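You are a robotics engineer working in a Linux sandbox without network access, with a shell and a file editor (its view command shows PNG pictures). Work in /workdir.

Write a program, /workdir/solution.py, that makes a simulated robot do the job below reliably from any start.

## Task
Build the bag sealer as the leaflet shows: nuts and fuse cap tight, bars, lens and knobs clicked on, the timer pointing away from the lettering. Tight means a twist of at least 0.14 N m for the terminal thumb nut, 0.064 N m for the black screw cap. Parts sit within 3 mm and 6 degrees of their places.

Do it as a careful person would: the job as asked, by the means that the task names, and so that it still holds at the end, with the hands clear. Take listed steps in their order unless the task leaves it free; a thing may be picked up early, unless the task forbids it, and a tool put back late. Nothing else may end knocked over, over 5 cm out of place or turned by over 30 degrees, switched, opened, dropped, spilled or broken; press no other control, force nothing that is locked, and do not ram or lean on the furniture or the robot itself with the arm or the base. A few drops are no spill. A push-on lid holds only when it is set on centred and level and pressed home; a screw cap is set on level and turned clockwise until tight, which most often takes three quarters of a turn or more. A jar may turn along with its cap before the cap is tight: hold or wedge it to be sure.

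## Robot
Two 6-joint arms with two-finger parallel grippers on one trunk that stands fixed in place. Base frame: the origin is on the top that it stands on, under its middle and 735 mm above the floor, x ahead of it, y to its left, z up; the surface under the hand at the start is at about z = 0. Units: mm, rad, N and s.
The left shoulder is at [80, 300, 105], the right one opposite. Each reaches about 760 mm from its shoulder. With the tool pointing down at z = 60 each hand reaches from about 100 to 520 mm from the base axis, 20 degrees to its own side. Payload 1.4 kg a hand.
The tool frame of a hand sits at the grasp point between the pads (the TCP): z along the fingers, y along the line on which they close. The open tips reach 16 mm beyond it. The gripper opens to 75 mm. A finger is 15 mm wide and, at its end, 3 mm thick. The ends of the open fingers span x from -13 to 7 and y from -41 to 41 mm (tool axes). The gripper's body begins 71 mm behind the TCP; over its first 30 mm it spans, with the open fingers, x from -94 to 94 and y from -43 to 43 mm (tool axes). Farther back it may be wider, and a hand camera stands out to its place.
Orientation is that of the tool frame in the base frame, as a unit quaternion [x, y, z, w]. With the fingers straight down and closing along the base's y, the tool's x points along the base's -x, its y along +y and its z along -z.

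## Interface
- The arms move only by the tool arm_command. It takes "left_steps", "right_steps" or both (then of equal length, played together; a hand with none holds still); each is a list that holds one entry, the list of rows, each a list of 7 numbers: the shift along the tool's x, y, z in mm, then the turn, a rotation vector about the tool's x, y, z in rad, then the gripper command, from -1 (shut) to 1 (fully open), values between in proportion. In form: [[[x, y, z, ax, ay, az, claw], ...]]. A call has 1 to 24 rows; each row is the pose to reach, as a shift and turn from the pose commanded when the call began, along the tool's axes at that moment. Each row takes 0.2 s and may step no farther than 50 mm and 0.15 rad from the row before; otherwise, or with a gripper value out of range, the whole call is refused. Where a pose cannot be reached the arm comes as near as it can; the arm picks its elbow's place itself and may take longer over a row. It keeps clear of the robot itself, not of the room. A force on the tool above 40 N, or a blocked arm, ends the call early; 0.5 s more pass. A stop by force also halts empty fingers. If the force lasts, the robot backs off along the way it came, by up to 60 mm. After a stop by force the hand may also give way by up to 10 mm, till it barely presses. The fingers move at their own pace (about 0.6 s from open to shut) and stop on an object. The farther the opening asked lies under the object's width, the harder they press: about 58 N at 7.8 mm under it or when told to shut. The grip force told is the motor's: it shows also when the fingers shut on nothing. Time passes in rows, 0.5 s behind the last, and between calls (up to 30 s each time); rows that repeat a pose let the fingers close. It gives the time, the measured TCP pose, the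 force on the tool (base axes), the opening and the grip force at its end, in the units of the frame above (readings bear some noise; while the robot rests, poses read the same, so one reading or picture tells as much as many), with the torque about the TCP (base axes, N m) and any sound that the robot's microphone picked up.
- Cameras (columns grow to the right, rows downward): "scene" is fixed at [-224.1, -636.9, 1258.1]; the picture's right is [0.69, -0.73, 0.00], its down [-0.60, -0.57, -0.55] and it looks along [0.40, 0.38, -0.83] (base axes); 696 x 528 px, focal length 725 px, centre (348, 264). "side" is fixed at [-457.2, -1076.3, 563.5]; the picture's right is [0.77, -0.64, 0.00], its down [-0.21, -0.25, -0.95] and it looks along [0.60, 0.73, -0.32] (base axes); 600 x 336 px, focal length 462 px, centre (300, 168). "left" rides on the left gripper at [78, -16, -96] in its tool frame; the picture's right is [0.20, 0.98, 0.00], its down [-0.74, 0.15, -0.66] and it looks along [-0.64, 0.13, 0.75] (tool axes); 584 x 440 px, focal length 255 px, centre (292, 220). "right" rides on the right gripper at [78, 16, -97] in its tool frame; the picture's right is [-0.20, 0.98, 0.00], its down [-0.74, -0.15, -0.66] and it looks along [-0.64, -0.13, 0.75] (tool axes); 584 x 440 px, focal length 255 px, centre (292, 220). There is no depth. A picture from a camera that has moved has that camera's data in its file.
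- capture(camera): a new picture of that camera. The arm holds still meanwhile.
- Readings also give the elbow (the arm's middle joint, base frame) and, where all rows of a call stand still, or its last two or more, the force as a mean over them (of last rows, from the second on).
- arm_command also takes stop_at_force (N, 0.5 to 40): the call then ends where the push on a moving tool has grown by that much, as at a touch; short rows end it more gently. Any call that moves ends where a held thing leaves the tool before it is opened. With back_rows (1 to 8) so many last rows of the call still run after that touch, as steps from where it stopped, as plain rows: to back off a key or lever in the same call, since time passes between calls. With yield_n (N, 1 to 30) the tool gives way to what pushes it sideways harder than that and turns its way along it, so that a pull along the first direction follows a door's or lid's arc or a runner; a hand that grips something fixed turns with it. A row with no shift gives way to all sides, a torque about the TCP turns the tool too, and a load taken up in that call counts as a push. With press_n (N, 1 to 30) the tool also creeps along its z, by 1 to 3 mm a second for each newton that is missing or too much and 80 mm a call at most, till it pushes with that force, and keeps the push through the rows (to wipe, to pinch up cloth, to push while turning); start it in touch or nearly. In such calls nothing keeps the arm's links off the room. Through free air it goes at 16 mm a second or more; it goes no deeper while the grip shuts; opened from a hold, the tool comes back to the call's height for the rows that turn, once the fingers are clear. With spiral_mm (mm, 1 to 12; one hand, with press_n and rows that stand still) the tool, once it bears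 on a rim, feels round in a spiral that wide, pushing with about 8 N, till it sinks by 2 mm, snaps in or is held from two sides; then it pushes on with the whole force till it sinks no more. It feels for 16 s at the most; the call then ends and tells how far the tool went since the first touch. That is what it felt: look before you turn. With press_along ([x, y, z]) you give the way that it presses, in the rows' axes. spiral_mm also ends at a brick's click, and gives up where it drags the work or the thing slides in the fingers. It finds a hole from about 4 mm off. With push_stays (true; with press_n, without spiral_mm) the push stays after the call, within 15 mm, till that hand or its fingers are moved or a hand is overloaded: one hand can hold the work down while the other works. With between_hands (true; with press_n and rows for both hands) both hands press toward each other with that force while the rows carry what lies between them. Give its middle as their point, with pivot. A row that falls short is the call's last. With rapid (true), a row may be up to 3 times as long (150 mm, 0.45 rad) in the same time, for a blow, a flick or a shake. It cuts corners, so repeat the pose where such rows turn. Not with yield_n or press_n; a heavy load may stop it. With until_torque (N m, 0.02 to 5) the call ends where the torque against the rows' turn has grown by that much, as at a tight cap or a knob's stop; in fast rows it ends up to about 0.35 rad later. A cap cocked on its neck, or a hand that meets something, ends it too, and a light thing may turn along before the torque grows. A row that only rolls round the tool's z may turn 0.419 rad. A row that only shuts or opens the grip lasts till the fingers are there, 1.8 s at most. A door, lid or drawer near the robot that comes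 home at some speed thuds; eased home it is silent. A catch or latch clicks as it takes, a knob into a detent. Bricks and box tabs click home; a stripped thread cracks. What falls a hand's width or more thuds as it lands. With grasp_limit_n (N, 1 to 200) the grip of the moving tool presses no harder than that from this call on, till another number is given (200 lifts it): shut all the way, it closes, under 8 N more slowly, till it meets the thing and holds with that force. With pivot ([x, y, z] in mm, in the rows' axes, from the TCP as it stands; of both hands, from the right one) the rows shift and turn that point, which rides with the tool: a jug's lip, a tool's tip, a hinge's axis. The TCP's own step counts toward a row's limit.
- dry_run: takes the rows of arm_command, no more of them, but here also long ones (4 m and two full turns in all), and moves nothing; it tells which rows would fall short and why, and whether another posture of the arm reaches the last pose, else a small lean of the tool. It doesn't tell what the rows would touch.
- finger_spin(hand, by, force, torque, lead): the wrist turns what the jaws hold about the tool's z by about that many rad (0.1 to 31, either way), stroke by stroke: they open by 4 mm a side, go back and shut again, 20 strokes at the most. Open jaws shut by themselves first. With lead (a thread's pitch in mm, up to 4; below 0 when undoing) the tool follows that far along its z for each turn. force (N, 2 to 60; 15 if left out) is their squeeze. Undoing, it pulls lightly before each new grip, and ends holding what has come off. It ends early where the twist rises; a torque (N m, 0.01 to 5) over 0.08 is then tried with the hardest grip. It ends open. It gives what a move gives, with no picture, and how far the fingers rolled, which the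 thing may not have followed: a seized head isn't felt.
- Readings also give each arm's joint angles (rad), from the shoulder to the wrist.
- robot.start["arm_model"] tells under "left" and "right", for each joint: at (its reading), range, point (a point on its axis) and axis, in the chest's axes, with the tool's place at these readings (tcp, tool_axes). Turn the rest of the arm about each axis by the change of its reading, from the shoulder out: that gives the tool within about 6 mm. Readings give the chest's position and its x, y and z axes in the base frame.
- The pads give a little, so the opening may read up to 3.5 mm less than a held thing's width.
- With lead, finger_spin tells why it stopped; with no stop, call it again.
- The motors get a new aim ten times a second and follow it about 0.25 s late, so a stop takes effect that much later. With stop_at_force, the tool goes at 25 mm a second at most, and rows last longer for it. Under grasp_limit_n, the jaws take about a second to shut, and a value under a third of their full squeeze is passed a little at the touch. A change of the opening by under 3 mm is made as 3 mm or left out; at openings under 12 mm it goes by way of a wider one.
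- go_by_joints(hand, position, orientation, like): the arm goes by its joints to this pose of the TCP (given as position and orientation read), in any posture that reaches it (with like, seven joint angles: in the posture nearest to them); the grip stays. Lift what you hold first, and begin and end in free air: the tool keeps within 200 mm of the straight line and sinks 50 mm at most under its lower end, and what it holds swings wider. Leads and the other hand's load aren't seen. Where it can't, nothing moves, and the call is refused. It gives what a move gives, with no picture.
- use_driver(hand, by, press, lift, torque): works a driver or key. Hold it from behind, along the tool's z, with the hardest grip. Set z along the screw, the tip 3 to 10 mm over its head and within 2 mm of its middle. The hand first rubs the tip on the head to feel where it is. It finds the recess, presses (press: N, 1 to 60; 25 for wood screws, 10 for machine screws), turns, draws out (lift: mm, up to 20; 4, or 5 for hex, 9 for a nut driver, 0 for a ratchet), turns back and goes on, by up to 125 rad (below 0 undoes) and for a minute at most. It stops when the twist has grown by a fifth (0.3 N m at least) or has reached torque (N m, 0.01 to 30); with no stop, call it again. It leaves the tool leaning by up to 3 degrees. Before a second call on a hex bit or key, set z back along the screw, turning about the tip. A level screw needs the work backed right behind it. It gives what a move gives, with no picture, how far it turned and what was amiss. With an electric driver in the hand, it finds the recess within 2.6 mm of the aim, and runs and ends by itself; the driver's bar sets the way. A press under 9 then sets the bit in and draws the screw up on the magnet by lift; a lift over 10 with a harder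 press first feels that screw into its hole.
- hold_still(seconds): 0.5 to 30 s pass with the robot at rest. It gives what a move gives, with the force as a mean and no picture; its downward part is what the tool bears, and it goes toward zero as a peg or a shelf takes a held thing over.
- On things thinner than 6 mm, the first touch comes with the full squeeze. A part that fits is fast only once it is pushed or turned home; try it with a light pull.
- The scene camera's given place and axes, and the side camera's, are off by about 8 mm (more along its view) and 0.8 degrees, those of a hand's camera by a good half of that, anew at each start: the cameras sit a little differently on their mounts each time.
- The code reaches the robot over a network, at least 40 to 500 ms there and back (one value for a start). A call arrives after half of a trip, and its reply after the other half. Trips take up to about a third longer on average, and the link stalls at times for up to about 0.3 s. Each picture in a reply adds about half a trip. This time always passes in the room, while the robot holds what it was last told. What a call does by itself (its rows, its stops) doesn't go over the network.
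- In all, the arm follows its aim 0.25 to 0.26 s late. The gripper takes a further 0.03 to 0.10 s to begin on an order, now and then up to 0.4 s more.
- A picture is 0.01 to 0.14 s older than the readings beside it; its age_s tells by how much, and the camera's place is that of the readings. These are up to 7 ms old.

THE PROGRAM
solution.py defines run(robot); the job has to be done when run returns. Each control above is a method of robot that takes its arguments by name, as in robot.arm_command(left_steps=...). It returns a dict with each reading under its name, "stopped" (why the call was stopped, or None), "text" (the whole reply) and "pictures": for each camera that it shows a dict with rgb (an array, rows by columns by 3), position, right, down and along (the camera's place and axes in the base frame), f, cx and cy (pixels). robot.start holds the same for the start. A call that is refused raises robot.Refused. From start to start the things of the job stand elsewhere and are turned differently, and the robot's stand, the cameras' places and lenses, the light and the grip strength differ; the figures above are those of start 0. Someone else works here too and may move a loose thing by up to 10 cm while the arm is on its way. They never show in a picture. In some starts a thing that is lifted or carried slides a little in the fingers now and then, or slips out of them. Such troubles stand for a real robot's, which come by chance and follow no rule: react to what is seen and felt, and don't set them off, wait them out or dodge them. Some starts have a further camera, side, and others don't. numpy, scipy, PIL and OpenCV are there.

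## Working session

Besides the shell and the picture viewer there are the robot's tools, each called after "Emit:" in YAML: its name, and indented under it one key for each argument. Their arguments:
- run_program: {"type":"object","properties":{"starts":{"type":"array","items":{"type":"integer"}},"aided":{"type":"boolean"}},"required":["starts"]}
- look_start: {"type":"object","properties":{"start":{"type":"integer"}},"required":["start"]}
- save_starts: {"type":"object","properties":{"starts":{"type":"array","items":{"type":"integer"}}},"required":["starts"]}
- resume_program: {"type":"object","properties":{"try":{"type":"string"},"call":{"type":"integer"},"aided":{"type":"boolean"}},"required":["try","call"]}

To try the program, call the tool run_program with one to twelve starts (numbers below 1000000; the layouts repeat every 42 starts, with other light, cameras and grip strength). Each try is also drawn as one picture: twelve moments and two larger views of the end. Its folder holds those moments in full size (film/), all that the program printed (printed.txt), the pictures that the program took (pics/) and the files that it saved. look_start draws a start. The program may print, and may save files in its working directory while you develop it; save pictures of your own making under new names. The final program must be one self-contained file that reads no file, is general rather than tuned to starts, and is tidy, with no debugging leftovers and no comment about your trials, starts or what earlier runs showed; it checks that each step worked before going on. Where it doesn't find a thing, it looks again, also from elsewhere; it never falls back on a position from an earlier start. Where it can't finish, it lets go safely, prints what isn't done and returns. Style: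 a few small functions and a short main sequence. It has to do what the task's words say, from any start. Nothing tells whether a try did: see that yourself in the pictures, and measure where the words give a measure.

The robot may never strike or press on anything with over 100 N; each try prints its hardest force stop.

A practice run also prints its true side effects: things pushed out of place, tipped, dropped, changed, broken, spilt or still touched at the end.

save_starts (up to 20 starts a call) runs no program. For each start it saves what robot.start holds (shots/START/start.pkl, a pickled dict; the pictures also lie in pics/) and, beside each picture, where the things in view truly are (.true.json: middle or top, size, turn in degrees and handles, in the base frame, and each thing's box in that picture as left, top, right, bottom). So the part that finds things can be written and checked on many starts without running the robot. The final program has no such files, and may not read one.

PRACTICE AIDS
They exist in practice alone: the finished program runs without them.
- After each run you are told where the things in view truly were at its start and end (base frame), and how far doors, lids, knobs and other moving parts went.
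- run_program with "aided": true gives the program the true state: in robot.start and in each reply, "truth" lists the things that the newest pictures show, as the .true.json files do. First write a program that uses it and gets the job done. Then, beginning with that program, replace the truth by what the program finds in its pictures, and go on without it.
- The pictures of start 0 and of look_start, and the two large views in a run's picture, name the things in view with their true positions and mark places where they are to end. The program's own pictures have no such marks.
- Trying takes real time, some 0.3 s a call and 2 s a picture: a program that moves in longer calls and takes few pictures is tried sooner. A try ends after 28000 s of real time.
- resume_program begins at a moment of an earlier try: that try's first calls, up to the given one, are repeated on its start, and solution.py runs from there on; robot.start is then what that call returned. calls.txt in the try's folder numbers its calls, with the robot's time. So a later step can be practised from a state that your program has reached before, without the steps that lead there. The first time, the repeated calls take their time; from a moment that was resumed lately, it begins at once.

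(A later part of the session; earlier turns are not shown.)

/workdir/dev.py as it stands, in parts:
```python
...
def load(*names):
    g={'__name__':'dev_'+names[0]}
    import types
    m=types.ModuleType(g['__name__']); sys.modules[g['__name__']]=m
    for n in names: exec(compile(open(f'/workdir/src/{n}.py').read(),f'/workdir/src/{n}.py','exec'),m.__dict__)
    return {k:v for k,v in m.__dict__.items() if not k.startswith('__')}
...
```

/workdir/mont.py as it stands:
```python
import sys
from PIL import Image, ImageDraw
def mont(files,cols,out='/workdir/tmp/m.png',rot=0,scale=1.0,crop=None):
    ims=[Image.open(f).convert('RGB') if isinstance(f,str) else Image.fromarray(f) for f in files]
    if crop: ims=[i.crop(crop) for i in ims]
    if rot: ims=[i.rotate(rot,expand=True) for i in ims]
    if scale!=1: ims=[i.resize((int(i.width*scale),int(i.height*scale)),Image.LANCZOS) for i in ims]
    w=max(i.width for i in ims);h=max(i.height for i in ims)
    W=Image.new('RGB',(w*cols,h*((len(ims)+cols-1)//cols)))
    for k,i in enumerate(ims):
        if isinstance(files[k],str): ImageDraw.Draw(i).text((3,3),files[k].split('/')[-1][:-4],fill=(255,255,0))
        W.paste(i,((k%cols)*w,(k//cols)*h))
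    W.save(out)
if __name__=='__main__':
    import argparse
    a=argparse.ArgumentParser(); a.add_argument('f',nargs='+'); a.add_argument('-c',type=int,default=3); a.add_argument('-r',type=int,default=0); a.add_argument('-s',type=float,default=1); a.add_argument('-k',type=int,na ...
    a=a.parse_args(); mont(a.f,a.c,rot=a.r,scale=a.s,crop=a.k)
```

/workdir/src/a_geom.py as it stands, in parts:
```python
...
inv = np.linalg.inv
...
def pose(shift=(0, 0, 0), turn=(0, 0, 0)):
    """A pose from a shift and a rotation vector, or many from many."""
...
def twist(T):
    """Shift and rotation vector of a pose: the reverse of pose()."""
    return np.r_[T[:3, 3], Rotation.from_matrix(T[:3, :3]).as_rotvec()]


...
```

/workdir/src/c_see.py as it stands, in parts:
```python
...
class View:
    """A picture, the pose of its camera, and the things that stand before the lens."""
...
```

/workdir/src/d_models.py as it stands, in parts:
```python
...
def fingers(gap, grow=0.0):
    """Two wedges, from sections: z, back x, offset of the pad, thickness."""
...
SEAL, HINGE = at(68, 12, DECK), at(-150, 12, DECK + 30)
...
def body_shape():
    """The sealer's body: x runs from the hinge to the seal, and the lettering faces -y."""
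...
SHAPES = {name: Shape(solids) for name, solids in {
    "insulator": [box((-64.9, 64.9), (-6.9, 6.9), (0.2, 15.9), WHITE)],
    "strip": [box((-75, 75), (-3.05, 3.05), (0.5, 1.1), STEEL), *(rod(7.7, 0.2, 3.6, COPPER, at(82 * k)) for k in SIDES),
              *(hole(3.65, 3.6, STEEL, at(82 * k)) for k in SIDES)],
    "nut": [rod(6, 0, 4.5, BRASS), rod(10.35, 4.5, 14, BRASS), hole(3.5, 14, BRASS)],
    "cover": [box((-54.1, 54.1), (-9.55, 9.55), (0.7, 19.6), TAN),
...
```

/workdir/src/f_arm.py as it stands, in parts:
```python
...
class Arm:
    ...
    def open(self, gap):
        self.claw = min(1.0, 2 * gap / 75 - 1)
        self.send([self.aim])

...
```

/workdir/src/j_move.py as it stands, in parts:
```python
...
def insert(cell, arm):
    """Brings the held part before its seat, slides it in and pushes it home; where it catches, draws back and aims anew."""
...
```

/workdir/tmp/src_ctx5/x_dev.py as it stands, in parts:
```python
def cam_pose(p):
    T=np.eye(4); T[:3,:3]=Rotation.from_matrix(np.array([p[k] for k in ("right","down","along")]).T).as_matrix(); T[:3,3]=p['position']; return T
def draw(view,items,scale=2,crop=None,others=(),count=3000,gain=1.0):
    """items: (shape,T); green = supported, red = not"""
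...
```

View /workdir/tmp/m.png

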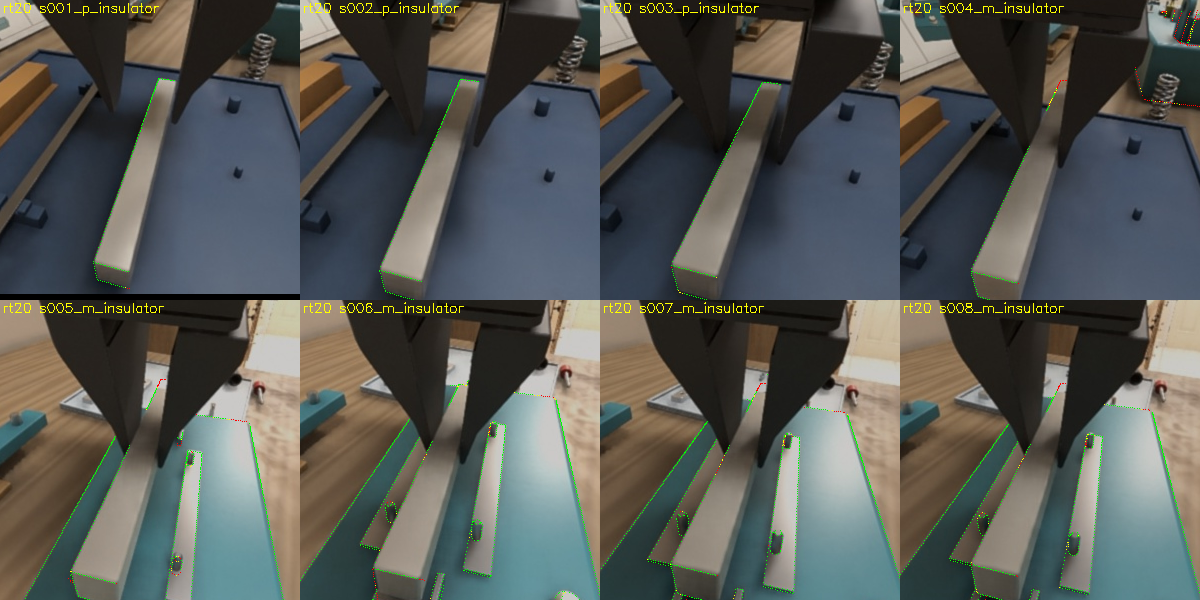

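```bash
cd /workdir && cat src/x_truth.py | head -60; awk '/== insulator/,/== strip/' runs/028_start20/log.txt | grep -E "TRUE|looked|^plan|TROUBLE|gap .* width|see h0" | cut -c1-150 | sed -n '1,22p;60,75p'
```

```text
NAMES={'insulator':'white insulator bar','strip':'heating strip','nut':'terminal thumb nut','cover':'brown non-stick cover','bar':'clamp bar','spring':'return spring','fuse':'fuse','timer':'white timer knob','lens':'orange lamp lens','cap':'black screw cap','lever':'sealer arm','pin':'red hinge pin','knob':'black push knob'}
def guess(part,t,sign=1):
    C=at(*t['centre'])@turn(Z,t['yaw'])
    R=turn(X,90) if part.name=='pin' else turn(X,sign*t['tilt'])
    return C@R@pose(-part.middle)
TRUTH={}
def watch(robot):
    cap=robot.capture
    def take(T):
        for t in T: TRUTH[(t['name'],round(t['centre'][0]/8),round(t['centre'][1]/8))]=t
    robot.truth=[]; take(robot.start.get('truth',[]))
    def capture(**k):
        r=cap(**k); take(r.get('truth',[])); robot.truth=r.get('truth',[]); return r
    robot.capture=capture
def from_truth(cell):
    get=lambda n:[t for t in TRUTH.values() if t['name']==n]; flat=lambda t:at(*t['centre'][:2])@turn(Z,t['yaw'])
    find_furniture(cell); seen={}; SH=cell.body.T@inv(flat(get('sealer body')[0])); SH=at(*(cell.body.T-flat(get('sealer body')[0]))[:3,3])
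    for p in cell.parts:
        k=seen[p.name]=seen.get(p.name,-1)+1; t=get(NAMES[p.name])[k]; best=None
        G=[guess(p,t)]
        if t['tilt']>2 or p.name=='pin':
            C=at(*t['centre']); G=[C@turn(Z,y)@turn(X,90 if p.name=='pin' else t['tilt'])@pose(-p.middle) for y in (np.arange(0,360,30) if p.round else t['yaw']+np.array([0,180]))]
        for T in G:
            T=SH@T
            V=sorted([v for v in cell.views if v.pixels(T[:3,3])[1] and v.cast(cell.scenery(),place(T,p.middle[None]))[0][0]>-1],key=lambda v:norm(v.T[:3,3]-T[:3,3]))[:5]
            F=fit(p.shape,T,doubt(3,12 if len(G)>2 else 1,pose(p.middle)),V,cell.scenery(),slack=(.5,.15),count=200)
            if best is None or F.support>best.support: best=F
        p.T=best.T; p.steady=t['tilt']<2; p.T=laid_flat(cell,p,p.T) if p.steady and p.name!='fuse' else p.T
        if p.name=='lever': cell.rest.T=p.T
        if p.name=='cap': settle_down(cell,p,facing(cell.views,p.T@pose(p.middle),cell.scenery(p),6))
        log(p.name,'%.2f'%best.support,place(p.T,p.middle),t['centre'],'tilt %.0f'%angle(p.T[:3,2],Z),t['tilt'])
def true_of(robot,part,B):
    L=[t for t in robot.truth if t['name']==NAMES[part.name]]; b=[t for t in robot.truth if t['name']=='sealer body']
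    B0=B
    if b: B=at(*b[0]['centre'][:2])@turn(Z,b[0]['yaw'])
    want=place(B@inv(B0)@part.goal,part.middle)
    if not L: return None
    t=min(L,key=lambda t:norm(t['centre']-want)); return (t['centre']-want)@B[:3,:3],t['tilt'],(t['yaw']-np.degrees(np.arctan2(B[1,0],B[0,0]))+180)%360-180
def truth_log(cell,arm,part):
    arm.robot.capture(camera=arm.side); LAST[0]=r=true_of(arm.robot,part,cell.body.T); log('  TRUE',part.name,r)
LAST=[None]
def dev_report(cell):
    T=list(TRUTH.values()); TRUTH.clear()
    pickle.dump(dict(views=[(cv2.imencode('.jpg',np.clip(v.rgb*.8,0,255).astype(np.uint8)[...,::-1],[1,96,cv2.IMWRITE_JPEG_SAMPLING_FACTOR,cv2.IMWRITE_JPEG_SAMPLING_FACTOR_444])[1],v.T,v.arm.mount,v.arm.side) for v in cell.views],
        body=cell.body.T,trays=[t.T for t in cell.trays],leaflet=cell.obstacles[-1].T,rest=cell.rest.T,parts=[(p.done,p.T) for p in cell.parts],truth=T,
        arms=[(a.flaws,a.mount) for a in cell.arms]),open('survey%d.pkl'%cell.surveys,'wb'))
    for p in cell.parts:
        L=[t for t in T if t['name']==NAMES[p.name]]
        if p.done or not L: continue
        if p.T is None: log('RES',p.name,'NOT FOUND',[t['centre'] for t in L]); continue
        m=place(p.T,p.middle); t=min(L,key=lambda t:norm(t['centre']-m)); log('RES',p.name,m,m-t['centre'],'tilt %.0f/%d'%(angle(p.T[:3,2],Z),t['tilt']),p.steady)
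plan insulator left take 0.7 on 0.9 direct 1.6 spots 0 contact [ 0.   0.  10.5] tilt -15.0 inset 11
    see h0 [77.6 77.  76.3] [ 5.6  0.5  0.9 -0.3 -0.5  0.2] miss [ 0.6  1.9  2.8 -0.   0.1  0.1]
  gap 13.3 width 14 37.2
  looked [ 0.9  0.3 12.6] tilt 1.0 yaw -0.0 F [-3.5 -2.4  0.3] gap 13.3
  TRUE insulator (array([2.1, 2.9, 9. ]), 2, np.float64(1.0))
  looked [ 0.9  0.8 12.9] tilt 0.6 yaw 0.0 F [-2.4 -0.9  2. ] gap 13.3
  TRUE insulator (array([2.1, 2.9, 9. ]), 2, np.float64(1.0))
  looked [ 0.8  0.2 12.5] tilt 1.0 yaw -0.2 F [-2.5 -0.9  1.5] gap 13.3
  TRUE insulator (array([2.1, 2.9, 9. ]), 3, np.float64(1.0))
  looked [ 5.3  0.8 12.4] tilt 1.3 yaw 0.1 F [1.4 0.3 3.7] gap 13.3
  TRUE insulator (array([6.2, 3.1, 9. ]), 2, np.float64(1.0))
  looked [ 0.8  0.6 12.2] tilt 1.2 yaw 0.1 F [-3.5 -0.5  0.4] gap 13.3
  TRUE insulator (array([2.1, 2.9, 8. ]), 2, np.float64(1.0))
  looked [ 0.8  1.4 12.4] tilt 0.9 yaw -0.0 F [-5.3 -2.8 -0.3] gap 13.3
  TRUE insulator (array([2.3, 3.9, 9. ]), 2, np.float64(1.0))
  looked [ 0.7 -1.  12.3] tilt 1.0 yaw 0.1 F [-1.4  0.8  3.5] gap 13.3
  TRUE insulator (array([1.9, 1.9, 8. ]), 2, np.float64(1.0))
  looked [ 0.2 -0.8 10.5] tilt 2.7 yaw -0.3 F [-2.6 -0.2  1. ] gap 13.3
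  TRUE insulator (array([1. , 2.1, 7. ]), 2, np.float64(1.0))
TROUBLE the insulator does not go in
plan insulator left take 2.0 on 2.6 direct 4.7 spots 0 contact [ 0.   0.  10.5] tilt -30.0 inset 11
    see h0 [75.8 75.1 67.1] [ 8.7  1.8  0.7  0.2 -1.5  0.3] miss [-0.5  1.8  4.7 -0.2 -0.   0.6]
TROUBLE the insulator does not go in
plan insulator left take 1.9 on 7.7 direct 11.6 spots 63 contact [ 0.   0.  10.5] tilt 0.0 inset 11
    see h0 [78.7 78.2 77.7] [ 1.2 -0.6  1.2  0.  -0.1  0.3] miss [ 0.4  1.2  1.2 -0.2 -0.  -0.1]
  gap 13.3 width 14 37.8
  TRUE insulator (array([-93.1,  94.7, -62. ]), 0, np.float64(18.0))
plan insulator right take 0.8 on 1.0 direct 1.8 spots 0 contact [ 0.   0.  10.5] tilt 15.0 inset 11
    see h0 [61.1 61.8 60.2] [ 0.5  0.4  0.1  0.2 -0.6 -0.2] miss [-1.1 -0.3  2.1 -0.1 -0.2 -0.3]
  gap 12.9 width 14 42.3
  looked [ 0.1 -0.2 -1.2] tilt 0.8 yaw 0.1 F [ 0.7 -1.6  0.7] gap 12.9
  TRUE insulator (array([ 0.4, -0.8,  1. ]), 1, np.float64(0.0))
  TRUE insulator (array([ 0.4, -0.8, -0. ]), 0, np.float64(0.0))
  TRUE insulator (array([ 0.4, -0.8, -0. ]), 0, np.float64(0.0))
```

```bash
cd /workdir && cat src/c_see.py
```

```text
# ---------------------------------------------------------------- colours

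TABLE = np.array([130.0, 106.0, 80.0])
# darkest tone, lightest tone and tolerance, under a light that shows the table top as TABLE
TONES = np.array([
    [50, 40, 28, 200, 168, 130, 7],
    [22, 40, 42, 100, 172, 184, 9],
    [8, 8, 8, 80, 78, 76, 7],
    [25, 24, 22, 255, 252, 248, 16],
    [26, 17, 3, 245, 190, 65, 13],
    [65, 61, 55, 265, 255, 238, 8],
    [22, 28, 38, 100, 122, 150, 7],
    [65, 66, 65, 215, 220, 220, 7],
    [27, 18, 8, 210, 150, 88, 7],
    [60, 33, 15, 255, 172, 102, 12],
    [28, 13, 1, 240, 138, 28, 12],
    [22, 3, 2, 215, 62, 52, 12],
    [55, 50, 42, 245, 230, 204, 7]], np.float32)
WOOD, TEAL, BLACK, STEEL, BRASS, WHITE, BLUE, GREY, TAN, COPPER, ORANGE, RED, CREAM = range(len(TONES))


def mismatch(rgb, colour):
    """How far pixels are from a colour, in units of its tolerance."""
    tone = TONES[colour]
    span, rest = tone[..., 3:6] - tone[..., :3], rgb - tone[..., :3]
    share = np.clip((rest * span).sum(-1) / (span * span).sum(-1), 0, 1)
    return norm(rest - share[..., None] * span, axis=-1) / tone[..., 6] * 160 / (rgb.max(-1) + 40)


def likeness(rgb, colour):
    return 1 / (1 + (mismatch(rgb, colour) / 1.6) ** 4)


def table_tone(rgb):
    """The colour of the wood in a picture, if it shows enough of it."""
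    pixels = rgb[::4, ::4].reshape(-1, 3).astype(float)
    red, green, blue = np.log(pixels + 12).T
    wood = (abs(red - green - 0.24) < 0.14) & (abs(blue - green + 0.32) < 0.18)
    return [np.median(pixels[wood], 0)] if wood.mean() > 0.1 else []


# ---------------------------------------------------------------- fitting shapes to pictures

class View:
    """A picture, the pose of its camera, and the things that stand before the lens."""

    def __init__(self, picture, gain, T, near=()):
        self.rgb = cv2.GaussianBlur(picture["rgb"].astype(np.float32), (0, 0), 0.6) * gain.astype(np.float32)
        self.f, self.centre = picture["f"], np.array([picture["cx"], picture["cy"]]) - 0.5
        self.size = np.array(self.rgb.shape[1::-1]) * [1, 0.76]
        self.T, self.near = T, list(near)

    def pixels(self, points):
        """The pixels of points in the base frame, and whether the picture takes them in."""
        C = place(inv(self.T), points)
        uv = self.f * C[..., :2] / np.maximum(C[..., 2:], 5.0) + self.centre
        return uv, (C[..., 2] > 20) & (uv > 3).all(-1) & (uv < self.size - 4).all(-1)

    def colours(self, uv):
        uv = uv.astype(np.float32)
        return cv2.remap(self.rgb, uv[..., 0], uv[..., 1], cv2.INTER_LINEAR, borderMode=cv2.BORDER_REPLICATE)

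    def cast(self, things, points):
        """What the camera sees toward each point: how many mm beyond it, and in which colour."""
        eye = self.T[:3, 3]
        first, colour = np.full(len(points), np.inf), np.full(len(points), WOOD)
        for shape, T in things + [(shape, self.T @ U) for shape, U in self.near]:
            share, solid = shape.cast(place(inv(T), eye), place(inv(T), points))
            colour = np.where(share < first, shape.colours[solid], colour)
            first = np.minimum(first, share)
        return (first - 1) * norm(points - eye, axis=1), colour


def outline(view, shape, T, count):
    """Points on the edges that face the camera, but for those of broad faces seen at a graze, which act as mirrors."""
    eye = inv(T)[:3] @ view.T[:, 3]
    a, b = shape.points[shape.ends.T]
    facing = ((eye - a)[:, None] * shape.normals).sum(2) > 0
    edge = np.flatnonzero((facing[:, 0] != facing[:, 1]) | (facing.all(1) & shape.crease))
    a, b = a[edge], b[edge]
    sight = (a + b) / 2 - eye
    length = view.f * norm(np.cross(b - a, sight), axis=1) / (sight * sight).sum(1)
    total = np.cumsum(length)
    spacing = max(1.5, total[-1] / count)
    marks = np.arange(spacing / 2, total[-1], spacing)
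    k = np.searchsorted(total, marks)
    edge, points = edge[k], a[k] + (b - a)[k] * ((total[k] - marks) / length[k])[:, None]
    slant = (unit(eye - points)[:, None] * shape.normals[edge]).sum(2)
    shown = view.pixels(place(T, points))[1] & ~(shape.broad[edge] & (slant > 0) & (slant < 0.2)).any(1)
    return edge[shown], place(T, points[shown])


class Edges:
    """The visible edge points of a shape, and where across each the picture shows an edge of that kind."""

    def __init__(self, view, shape, T, others, reach, count):
        edge, points = outline(view, shape, T, count)
        sight = points - view.T[:3, 3]
        along = np.diff(shape.points[shape.ends[edge]], axis=1)[:, 0] @ T[:3, :3].T
        out = unit(np.cross(along, sight))
        out *= np.where((out * (shape.normals[edge].sum(1) @ T[:3, :3].T)).sum(1) < 0, -1, 1)[:, None]
        pixel = sight @ view.T[:3, 2:3] / view.f
        things = [(shape, T), *others]
        clear = view.cast(things, points)[0] > -0.7
        beyond, behind = view.cast(things, points + 1.5 * pixel * out)
        keep = clear & (beyond > -8)
        self.edge, self.points, pixel, out = edge[keep], points[keep], pixel[keep], out[keep]
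        self.offset = self.weight = np.zeros((0, 1))
        across = out @ view.T[:3, :2]
        self.slope = out / pixel / norm(across, axis=1, keepdims=True)
        if len(out):
            self.search(view, unit(across), shape.colours[shape.owner[self.edge]], behind[keep], reach)

    def search(self, view, across, inside, outside, reach):
        steps = np.arange(-reach - 2, reach + 2.1, 0.5)
        line = view.pixels(self.points)[0][:, None] + steps[:, None] * across[:, None]
        aside = (across[:, ::-1] * [1, -1])[:, None]
        rgb = sum(view.colours(line + k * aside) for k in (-0.8, 0, 0.8)) / 3
        change = norm(rgb[:, 2:] - rgb[:, :-2], axis=2)[:, 2:-2]
        before, here, after = change[:, :-2], change[:, 1:-1], change[:, 2:]
        offset = steps[4:-4] + 0.25 * (before - after) / np.minimum(before - 2 * here + after, -1e-6)
        strength = np.clip(here / (rgb[:, 4:-4].mean(2) + 25) / 0.12, 0, 1) ** 1.5 * ((here >= before) & (here > after))
        mirror = (inside == STEEL) & (outside != STEEL)
        wrong = mismatch(rgb, np.where(mirror, outside, inside)[:, None])
        inner, outer = wrong[:, :-8], wrong[:, 8:]
        inner, outer = np.where(mirror[:, None], (outer, inner), (inner, outer))
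        border = np.clip(1.6 * (outer - inner) / (outer + 1), 0, 1)
        crease = 0.5 / (1 + (np.maximum(inner, outer) / 2.5) ** 4)
        weight = strength * np.where((inside == outside)[:, None], crease, np.maximum(border, 0.2 * crease))
        best = np.argsort(-weight + 1e-3 * abs(steps[4:-4]), axis=1)[:, :8]
        self.offset, self.weight = np.take_along_axis(offset, best, 1), np.take_along_axis(weight, best, 1)

    def pull(self, shift, blur):
        """Where each point should lie, given its present shift in pixels, and how sure that is."""
        weight = self.weight * np.exp(-0.5 * (np.clip((self.offset - shift[:, None]) / blur, -9, 9)) ** 2)
        total = weight.sum(1)
        return (weight * self.offset).sum(1) / (total + 1e-12), total / (total + 0.2)


@dataclass
class Sight:
    """A shape in a picture. H tells how the numbers sought move it; it may also be off by slack."""
    view: View
    shape: Shape
    T: np.ndarray
    others: list
    H: np.ndarray
    slack: np.ndarray


@dataclass
class Fit:
    """The step found and the share of edge points that bear it out: for all sights together, and for each."""
    step: np.ndarray
    support: float
    steps: np.ndarray = None
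    supports: list = None
    T: np.ndarray = None


def align(sights, cov, count=500, blur=20.0, mean=None):
    """The step of the numbers sought that lays the shapes' edges on those of the pictures, from coarse to fine."""
    mean = np.zeros(len(cov)) if mean is None else mean
    steps, eye = np.zeros((len(sights), 6)), np.eye(6)
    blur = np.clip(max(image_doubt(s.shape, s.T, s.H @ cov @ s.H.T + s.slack, s.view) for s in sights), 1.0, blur)
    while True:
        poses = [moved(s.T, step) for s, step in zip(sights, steps)]
        edges = [Edges(s.view, s.shape, T, s.others, int(2.5 * blur) + 1, count) for s, T in zip(sights, poses)]
        slopes = [np.c_[e.slope @ s.T[:3, :3], np.cross(e.points - T[:3, 3], e.slope) @ s.T[:3, :3]]
                  for s, e, T in zip(sights, edges, poses)]
        start, last = steps.copy(), blur < 1.5
        for blur in np.geomspace(blur, max(0.8, blur / 2.5), 7):
            terms, sure = [], []
            for s, e, J, step, base in zip(sights, edges, slopes, steps, start):
                target, weight = e.pull(J @ (step - base), blur)
                sure.append(weight)
                weighted = J.T * weight / max(1.0, blur) ** 2
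                terms.append(np.linalg.solve(eye + weighted @ J @ s.slack, weighted @ np.c_[J, target + J @ base]))
            common = np.linalg.solve(np.eye(len(cov)) + cov @ sum(s.H.T @ t[:, :6] @ s.H for s, t in zip(sights, terms)),
                                     mean + cov @ sum(s.H.T @ t[:, 6] for s, t in zip(sights, terms)))
            steps = np.array([s.H @ common + s.slack @ (t[:, 6] - t[:, :6] @ s.H @ common) for s, t in zip(sights, terms)])
        if last:
            support = lambda weights: weights.sum() / (len(weights) + 5)
            return Fit(common, support(np.concatenate(sure)), steps, [support(weights) for weights in sure])


def fit(shape, T, cov, views, others=(), slack=(0, 0), count=500):
    """The pose near T at which the pictures show a shape; each camera may be off by slack (mm, degrees)."""
    found = align([Sight(view, shape, T, others, np.eye(6), doubt(*slack, inv(T) @ view.T)) for view in views], cov, count)
    found.T = moved(T, found.step)
    return found


def image_doubt(shape, T, cov, view):
    """By about how many pixels a pose's doubt moves the shape in a picture."""
    points = shape.points[view.pixels(place(T, shape.points))[1]][::7]
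    if not len(points):
        return 0.0
    values, vectors = np.linalg.eigh(cov)
    roots = (vectors * np.sqrt(np.abs(values))).T
    here = view.pixels(place(T, points))[0]
    shifts = np.array([view.pixels(place(moved(T, root), points))[0] - here for root in roots])
    return np.sqrt(np.median((shifts ** 2).sum((0, 2))) / 2)
```

```bash
cd /workdir && cat dev.py; cat src/x_dev.py | head -30; cat > tmp/t6.py <<'EOF'
import sys; sys.path.insert(0,'/workdir')
from dev import *
globals().update(load('a_geom','c_see','d_models','x_dev'))
np.set_printoptions(suppress=True,precision=2,linewidth=200)
d=pickle.load(open('runs/028_start20/s009_m_insulator.pkl','rb')); rgb=cv2.imdecode(d['rgb'],1)[...,::-1]
v=View(dict(rgb=rgb,f=254.9,cx=292,cy=220),np.ones(3),d['T'],[(fingers(d['gap'],.7),inv(d['mount']))]); v.rgb=rgb.astype(np.float32)
items=[(SHAPES.get(n) or body_shape(),T) for n,T in d['items']]
(sh,T),(b,B)=items
print(twist(inv(B@SEAL)@T), d['mount'][:3,3])
fing=(fingers(d['gap']),v.T@inv(d['mount']))
v.near=[]
mont([draw(v,items+[fing],3,(100,20,300,320),others=items+[fing])],1)
EOF
python3 tmp/t6.py
```

```text
import sys, json, pickle, glob, os
import numpy as np, cv2
from PIL import Image
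from mont import mont
def load(*names):
    g={'__name__':'dev_'+names[0]}
    import types
    m=types.ModuleType(g['__name__']); sys.modules[g['__name__']]=m
    for n in names: exec(compile(open(f'/workdir/src/{n}.py').read(),f'/workdir/src/{n}.py','exec'),m.__dict__)
    return {k:v for k,v in m.__dict__.items() if not k.startswith('__')}
def pic(path):
    j=json.load(open(path[:-4]+'.json')); j['rgb']=np.array(Image.open(path).convert('RGB')); return j
STARTS=[1,2,3,7,9,10,12,16]
def data(s,run='014'):
    D=pickle.load(open(f'/workdir/runs/{run}_start{s}/data.pkl','rb'))
    for v in D['views']: v['pic']['rgb']=cv2.imdecode(v['pic']['rgb'],1)
    return D
def cam_pose(p):
    T=np.eye(4); T[:3,:3]=Rotation.from_matrix(np.array([p[k] for k in ("right","down","along")]).T).as_matrix(); T[:3,3]=p['position']; return T
def draw(view,items,scale=2,crop=None,others=(),count=3000,gain=1.0):
    """items: (shape,T); green = supported, red = not"""
    im=cv2.resize(np.clip(view.rgb*gain,0,255).astype(np.uint8),None,fx=scale,fy=scale,interpolation=cv2.INTER_CUBIC)
    for shape,T in items:
        e=Edges(view,shape,T,list(others),3,count)
        if not len(e.points): continue
        w=e.pull(np.zeros(len(e.points)),.8)[1]
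        for (u,v),k in zip(view.pixels(e.points)[0],w):
            x,y=int(round((u+.5)*scale-.5)),int(round((v+.5)*scale-.5)); im[y:y+1+(scale>3),x:x+1+(scale>3)]=(0,255,0) if k>.5 else (255,255,0) if k>.25 else (255,0,0)
    if crop is not None:
        x0,y0,x1,y1=[int(c*scale) for c in crop]
        im=np.pad(im,((900,900),(900,900),(0,0)))[y0+900:y1+900,x0+900:x1+900]
    return np.ascontiguousarray(im[::-1,::-1])
def around(view,point,w,h=None):
    u,v=view.pixels(np.array(point,float))[0]; h=h or w
    u=np.clip(u,0,584); v=np.clip(v,0,440)
    return (int(u-w),int(v-h),int(u+w),int(v+h))
def refine(build,par,free,obs,blurs,prior=2.0,count=1200,verbose=True,inner=8):
    """obs: list of dict(view,T,cov,others[,T0,key,args]); fits par[free] and each pose (prior cov about T0). Obs with the same key share the pose step."""
    n=len(free); p0=dict(par)
    for o in obs: o.setdefault('T0',o['T'].copy())
    for blur in blurs:
        cache={}; groups={}
        for i,o in enumerate(obs):
            a=o.get('args',())
            if a not in cache:
                sh=build(par,*a); cache[a]=sh,np.array([(build({**par,k:par[k]+1e-3},*a).points-sh.points)/1e-3 for k in free]).reshape(n,len(sh.points),3)
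            shape,dP=cache[a]; T=o['T']; e=Edges(o['view'],shape,T,o.get('others',[]),int(2.5*blur)+2,count)
[ 0.26  0.39 12.75  0.01 -0.01 -0.  ] [ 73.45 -21.24 -89.73]
```

View /workdir/tmp/m.png

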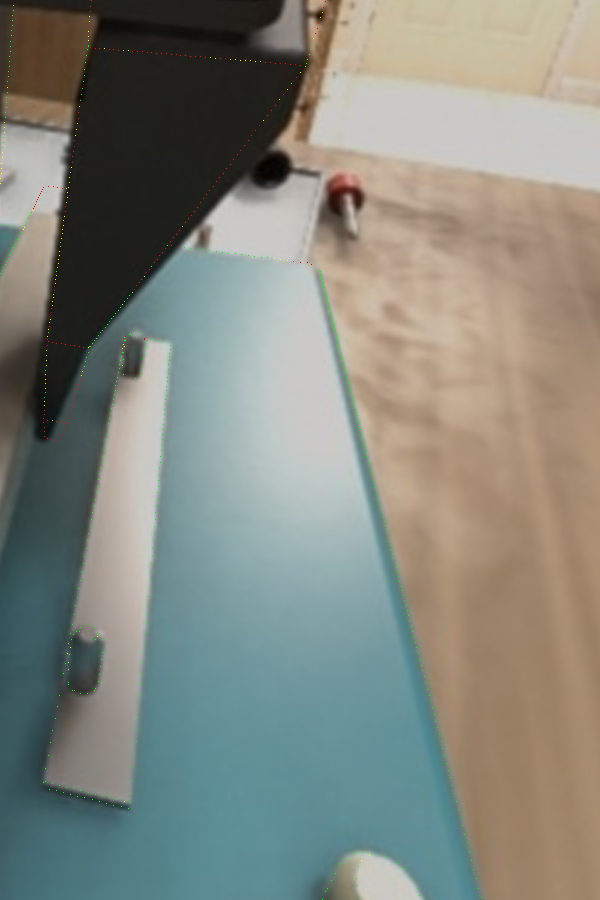

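```bash
cd /workdir && sed -i 's/(100,20,300,320)/(200,20,480,335)/' tmp/t6.py && python3 tmp/t6.py; python3 - <<'EOF'
import sys; sys.path.insert(0,'/workdir')
from dev import *
globals().update(load('a_geom','c_see','d_models','x_dev'))
np.set_printoptions(suppress=True,precision=2,linewidth=200)
for s in range(11,23):
    S=pickle.load(open(f'shots/{s}/start.pkl','rb')); out=[]
    for k,side in enumerate(('left','right')):
        read=pose(S[side+'_position'],Rotation.from_quat(S[side+'_orientation']).as_rotvec())
        given=inv(read)@cam_pose(S['pictures'][side])
        ms=[pickle.load(open(f,'rb'))['arms'][k][1] for f in sorted(glob.glob(f'runs/028_start{s}/survey*.pkl'))[:3]]
        out.append(str(given[:3,3].round(1))+' '+' '.join(str((m[:3,3]-given[:3,3]).round(1)) for m in ms))
    print(s,out[0]); print('   ',out[1])
EOF
```

```text
[ 0.26  0.39 12.75  0.01 -0.01 -0.  ] [ 73.45 -21.24 -89.73]
11 [ 78.3 -15.5 -96.9] [-4.3 -1.3  6.5] [-4.3 -1.4  6.4] [-3.9 -1.4  6.2]
    [ 79.2  17.  -94.9] [-2.6 -3.  -3. ] [-2.2 -3.1 -3.3] [-2.4 -2.8 -3.1]
12 [ 79.1 -16.7 -97. ] [-0.4 -0.7  0.4] [-0.3 -1.   0.3] [-0.2 -1.1  0.7]
    [ 78.6  14.8 -94.8] [-6.3  2.4  0. ] [-5.9  2.2 -0.1] [-6.   2.5 -0.1]
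13 [ 77.6 -16.4 -96.9] [ 5.6 -1.7 -2.1] [ 5.6 -2.  -2.1] [ 5.7 -1.6 -2.1]
    [ 77.6  17.1 -95.4] [2.4 0.1 0.8] [ 2.1 -0.  -0.1] [2.5 0.6 0.9]
14 [ 78.  -15.8 -97.1] [-2.8 -0.4  1.6]
    [ 78.7  17.2 -95.2] [ 0.2 -4.4 -2. ]
15 [ 78.9 -16.  -97.2] [-0.1 -2.8  2.6] [-0.  -3.   2.5] [-0.2 -3.5  2.7]
    [ 78.9  15.4 -95.5] [-3.4 -1.2  4.9] [-3.2 -1.4  4.9] [-3.3 -1.5  5.1]
16 [ 76.2 -16.5 -95.1] [10.2 -0.7 -7.9] [10.1 -0.8 -8. ] [10.3 -0.9 -8. ]
    [ 77.6  15.  -95.2] [ 9.2 -2.2  0.3] [ 9.1 -2.2  0.2] [ 9.1 -2.   0.2]
17 [ 77.5 -16.2 -97.1] [-2.   0.4  8.7] [-1.8  0.4  8.7]
    [ 77.6  17.1 -95.6] [-1.8  1.9  4.9] [-1.8  1.9  4.8]
18 [ 78.5 -15.7 -97.5] [ 4.9 -0.5 -3.8] [ 5.3 -0.4 -4.2]
    [ 79.5  16.4 -94.9] [-6.8 -3.4  5.8] [-6.6 -3.3  5.4]
19 [ 77.4 -15.8 -97.3] [ 4.3 -0.6 -0.2]
    [ 77.8  17.7 -95.2] [ 6.8  0.1 -4.9]
20 [ 77.6 -15.9 -97.1] [-4.2 -5.4  7.3] [-4.6 -5.7  7.3] [-4.3 -5.5  7.2]
    [ 78.4  17.4 -95.5] [ 8.6 -1.2 -0.7] [ 9.1 -1.3 -1.2] [ 8.8 -1.1 -0.6]
21 [ 78.9 -15.7 -97.2] [-5.6  4.5  3.1]
    [ 79.5  16.3 -95.2] [ 0.6  1.8 -0.9]
22 [ 78.4 -16.6 -96.8] [-1.2  1.  -2.5] [-1.   1.2 -3.2] [-0.9  1.4 -3.2]
    [ 79.2  15.2 -95.3] [-7.3  2.3  0.5] [-7.4  2.6  0.2] [-7.4  2.4  0.6]
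```

View /workdir/tmp/m.png

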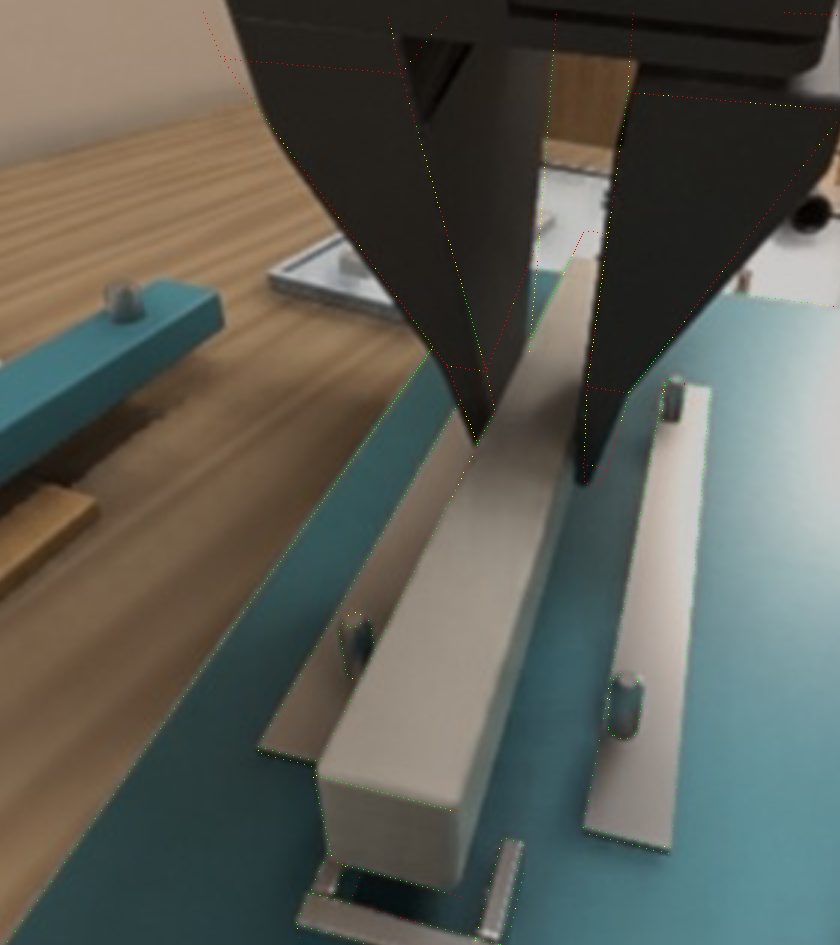

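```bash
cd /workdir && cat tmp/t4.py; python3 tmp/t4.py 028 | cut -c1-260; grep -n "broad" src/*.py
```

```text
import re,glob,numpy as np,collections,sys
np.set_printoptions(precision=1,suppress=True,linewidth=200)
R=collections.defaultdict(list); D=collections.defaultdict(list)
num=lambda s:np.array(re.findall(r'-?\d+\.?\d*(?:e-?\d+)?',s),float)
for f in sorted(sum([glob.glob(f'/workdir/runs/{r}_start*/log.txt') for r in sys.argv[1:]],[])):
    look=None; s=f.split('start')[1].split('/')[0]
    for l in open(f):
        if l.startswith('plan'): p,a=l.split()[1:3]
        if l.startswith('  lined'): lined=num(l.split('tilt')[0])
        if l.startswith('  looked'): look=num(l.split('tilt')[0])
        if l.startswith('  TRUE') and look is not None and 'None' not in l:
            T=num(l.split('[')[1].split(']')[0]); R[p,a].append(np.r_[int(s),look-T]); look=None
for (p,a),v in sorted(R.items()):
    v=np.array(v); per=np.array([np.r_[s,v[v[:,0]==s,1:].mean(0)] for s in sorted(set(v[:,0]))])
    print(p,a,len(per),'z',per[:,3], ('x',per[:,1]) if p in('insulator','cover','lever','bar','strip') else '')
bar right 11 z [-1.1 -0.9 -1.2 -0.7 -1.1 -0.9 -1.3 -0.9 -0.9 -1.4 -0.7] ('x', array([ 1. ,  0.8,  2.1,  0.6,  0.2,  0.2,  0.8, -0.1,  0.4,  0.8,  0.1]))
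cap left 3 z [ 0.6 -0.3  0.8] 
cap right 8 z [ 1.9  2.4 -5.   1.7  2.8 -0.3 -0.6  6.1] 
cover left 11 z [ 0.5  0.3 -0.5 -0.2  0.1 -0.2 -0.3  0.5 -0.7 -0.3 -0.3] ('x', array([ 0.6,  0.7,  0.2,  1. ,  0.3, -0.2,  0.3, -0.4,  0.2,  0.4,  3.8]))
fuse left 3 z [-0.2 -6.  -3.4] 
fuse right 7 z [-0.8 -0.4 -0.4  0.2 -0.4  0.5 -0.3] 
insulator left 12 z [-0.1 -0.3 -0.3 -1.3 -0.8 -0.7 -1.  -0.8 -0.6  3.5 -1.5 -1.5] ('x', array([-0.3, -0.1,  0.8,  0.6, -0.9,  0.2,  0.4,  0.2,  0.3, -0.8,  0.4,  0.2]))
insulator right 1 z [-2.2] ('x', array([-0.3]))
knob right 7 z [-1.8 -2.1 -5.3  4.3 -2.2  3.8  3.1] 
lens left 1 z [0.2] 
lens right 10 z [ -0.4  -2.  -10.5   0.2  -2.   -1.2   1.   -0.2   0.4   0.9] 
lever left 8 z [1.1 1.5 3.4 2.2 0.3 3.5 2.  3.4] ('x', array([2.8, 2.2, 2.5, 1.8, 4.4, 3.4, 2.7, 3.1]))
lever right 1 z [5.6] ('x', array([4.]))
nut left 11 z [-1.  -0.3 -2.8 -1.1 -0.3 -0.3  0.1 -1.8 -0.2 -1.8 -0.9] 
pin left 5 z [ -0.1 -14.3   6.6   0.4  37.4] 
pin right 6 z [-2.6 16.8 18.1 31.2  0.3 38.4] 
spring left 9 z [-0.3 -1.  -1.1 -2.7 -0.8 -0.4 -2.1 -2.6 -2. ] 
spring right 1 z [-6.3] 
strip left 11 z [-1.1 -0.6  0.4 -0.8 -0.9 -0.9 -1.2 -0.4 -1.4  1.4 -2. ] ('x', array([ 0.8,  0.4,  0.1, -0.1,  0.6, -0.1,  0.8,  0.3,  1.1, -3. , -0.5]))
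timer left 3 z [-0.5 -1.2 -0.3] 
timer right 7 z [-1.7 -0.1 -0.2 -0.7 -0.8 -0.7  0.7] 
src/a_geom.py:28:    shift, turn = np.broadcast_arrays(shift, np.asarray(turn, float))
src/a_geom.py:36:    return pose(np.stack(np.broadcast_arrays(x, y, z), -1))
src/a_geom.py:91:        self.broad = (in_face & (norm(np.cross(offsets, unit(b - a)[:, None]), axis=2) > 9)[:, None]).any(2)
src/a_geom.py:124:        self.broad = np.vstack([s.broad for s in solids])
src/b_kin.py:26:        T, axes, points = np.broadcast_to(np.eye(4), q.shape[:-1] + (4, 4)), [], []
src/c_see.py:77:    """Points on the edges that face the camera, but for those of broad faces seen at a graze, which act as mirrors."""
src/c_see.py:91:    shown = view.pixels(place(T, points))[1] & ~(shape.broad[edge] & (slant > 0) & (slant < 0.2)).any(1)
```

```bash
cd /workdir && awk '/== lever/,/== pin/' runs/028_start12/log.txt | grep -vE "settled|still|down |way |calibr|^tray|^body|leaflet|bore" | cut -c1-220 | head -42
```

```text
== lever t 1751.3 cpu 225
plan lever left take 0.2 on 0.8 direct 1.0 spots 0 contact [60.   0.   3.5] tilt 0.0 inset 7
    see h40 [76.8] [-3.  -0.7  0.3  0.  -0.1 -0. ] miss [ 2.4 -0.6 39.6 -0.1 -0.1  0. ]
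    see h14 [77.2 75.5] [-3.2 -1.   0.   0.  -0.1 -0.1] miss [-0.9 -0.1 14.1 -0.1 -0.   0.3]
    see h0 [77.  75.2 75.4] [-2.6 -1.   0.8  0.   0.  -0.1] miss [-1.3  0.1  0.8  0.1  0.1 -0.1]
  gap 25.7 width 25.4 52.2
    measure 0.75 [ 0.1  0.  -0.  -0.   0.4 -0.1]
      >> stopped in row 5 (left hand): the held thing left the tool; the commanded pose is now the measured one []
TROUBLE the left arm was stopped: stopped in row 5 (left hand): the held thing left the tool; the commanded pose is now the measured one
RES lever [374.6 135.4  14.6] [-8.4 -2.6  1.6] tilt 30/90 False
RES pin [ 324.8 -333.6    8.7] [-12.2  -6.6  -6.3] tilt 90/0 True
RES knob [ 401.  -311.2   23. ] [-13.   -6.2  -0. ] tilt 0/0 True
plan lever left take inf on inf direct inf spots 0 contact [60.   0.   3.5] tilt -180.0 inset 7
TROUBLE no hand can get the lever to its place
    lever 0.34 3 0.44 [379.3 136.   12.8] 26
    lever 0.35 3 0.45 [380.  137.8  10.7] 30
    lever 0.33 2 0.43 [376.9 135.2  16.1] 24
    lever 0.03 2 0.03 [ 199.7 -192.2   29.7] 3
    lever 0.06 2 0.06 [ 207.9 -149.    30.3] 3
    lever 0.04 1 0.04 [ 166.8 -186.3   29.3] 3
    lever 0.06 2 0.06 [ 190.  -236.9   34. ] 1
    lever 0.38 2 0.38 [377.9 195.2  14.3] 29
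    lever 0.05 2 0.05 [ 168.4 -150.    31.9] 3
    lever 0.34 6 0.44 [379.3 136.   12.8] 26
    lever 0.20 4 0.20 [490.  127.9  36.2] 12
    lever 0.06 4 0.06 [ 288.8 -221.7   42.1] 9
    lever 0.21 6 0.21 [492.1 126.1  32.1] 17
    lever 0.04 4 0.04 [ 547.3 -343.2   27.6] 1
    lever 0.20 6 0.20 [490.   92.8  46.1] 10
    lever 0.03 4 0.03 [ 428.7 -460.8   43.5] 4
    lever 0.02 4 0.02 [ 409.2 -461.5   32.1] 3
    lever 0.04 4 0.04 [ 514.1 -210.8   28. ] 1
    lever 0.20 2 0.20 [260.8 117.4 130.9] 9
RES lever [380.1 137.9  10.6] [-2.9 -0.1 -2.4] tilt 31/90 False
RES pin [ 328.8 -333.9    8.7] [-8.2 -6.9 -6.3] tilt 90/0 True
RES knob [ 404.  -311.7   23. ] [-10.   -6.7  -0. ] tilt 0/0 True
plan lever left take inf on inf direct inf spots 0 contact [60.   0.   3.5] tilt -180.0 inset 7
TROUBLE no hand can get the lever to its place
    lever 0.04 3 0.24 [378.2 141.9   9.5] 22
    lever 0.33 3 0.33 [379.8 111.9   9.2] 21
    lever 0.00 2 0.20 [378.2 136.1   6.1] 19
    lever 0.16 2 0.16 [478.6 216.5  29.5] 3
```

```bash
cd /workdir && awk '/== strip/,/^end/' runs/028_start20/log.txt | grep -vE "settled|still|down |way |calibr|^tray|^body|leaflet|bore" | cut -c1-220 | head -24;  grep -h "left the tool\|was stopped" runs/02[58]_start*/log.txt | cut -c1-200 | sort | uniq -c | head
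```

```text
== strip t 2455.4 cpu 206
plan strip left take 0.7 on 1.4 direct 2.1 spots 0 contact [0.  0.  0.8] tilt -15.0 inset 11
    see h40 [73.7] [ 4.5  0.3  0.8 -0.  -0.4  0.2] miss [ 3.7  0.9 37.9 -0.  -0.6 -0. ]
    see h14 [74.  61.7] [ 5.1  0.4  0.3  0.  -0.5  0.1] miss [ 2.3  0.6 13.8 -0.2 -0.6  0.5]
    see h0 [74.4 62.  49.8] [ 4.   1.2  0.4  0.1 -0.8  0.1] miss [-0.4  1.6  4.3  0.1 -0.6  0.1]
  gap 5.4 width 6 19.0
    measure 0.73 [-1.6  1.2 -5.6  0.4 -4.1  0. ]
    locate 0.77 [ 1.7 -0.1 -0.1  0.4  0.5 -0.5]
    measure 0.46 [ 0.1 -0.2  1.3  0.6  0.8  1.1]
    SLID 0.54 [-0.9  0.7 -7.7  1.3 -2.7 -0.9]
    locate 0.73 [-1.1 -1.   0.8  0.  -0.   0.7]
    measure 0.69 [-0.8  0.4 -0.1  0.6 -2.5  0.4]
  miss [-0.9 -1.4 -2.1 -0.5  1.4 -8.4] tilt 3.2 t 2507.1
      >> stopped in row 5 (left hand): the held thing left the tool; the commanded pose is now the measured one []
TROUBLE the left arm was stopped: stopped in row 5 (left hand): the held thing left the tool; the commanded pose is now the measured one
    strip 0.12 2 0.12 [495.7 -98.   12.9] 1
    strip 0.42 2 0.42 [517.6  -9.2   7.2] 20
    strip 0.43 2 0.43 [514.5  11.7  10.6] 19
    strip 0.44 2 0.44 [516.5  31.1   8.3] 19
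    strip 0.26 2 0.26 [473.7 -75.9  12.5] 2
    strip 0.24 2 0.24 [472.5 -55.9  11.5] 3
    strip 0.44 2 0.44 [516.7 -29.    8.2] 20
    strip 0.24 2 0.24 [470.5 -34.8  10.9] 2
    strip 0.43 2 0.43 [514.6  54.3   9.7] 19
      4       >> stopped (left hand): the held thing left the tool; the commanded pose is now the measured one []
      1       >> stopped in row 12 (right hand): the held thing left the tool; the commanded pose is now the measured one []
      4       >> stopped in row 15 (right hand): the held thing left the tool; the commanded pose is now the measured one []
      3       >> stopped in row 16 (right hand): the held thing left the tool; the commanded pose is now the measured one []
      1       >> stopped in row 17 (right hand): the held thing left the tool; the commanded pose is now the measured one []
      2       >> stopped in row 19 (left hand): the held thing left the tool; the commanded pose is now the measured one []
      6       >> stopped in row 20 (right hand): the held thing left the tool; the commanded pose is now the measured one []
      3       >> stopped in row 21 (right hand): the held thing left the tool; the commanded pose is now the measured one []
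      4       >> stopped in row 22 (left hand): the held thing left the tool; the commanded pose is now the measured one []
      1       >> stopped in row 23 (left hand): the held thing left the tool; the commanded pose is now the measured one []
```

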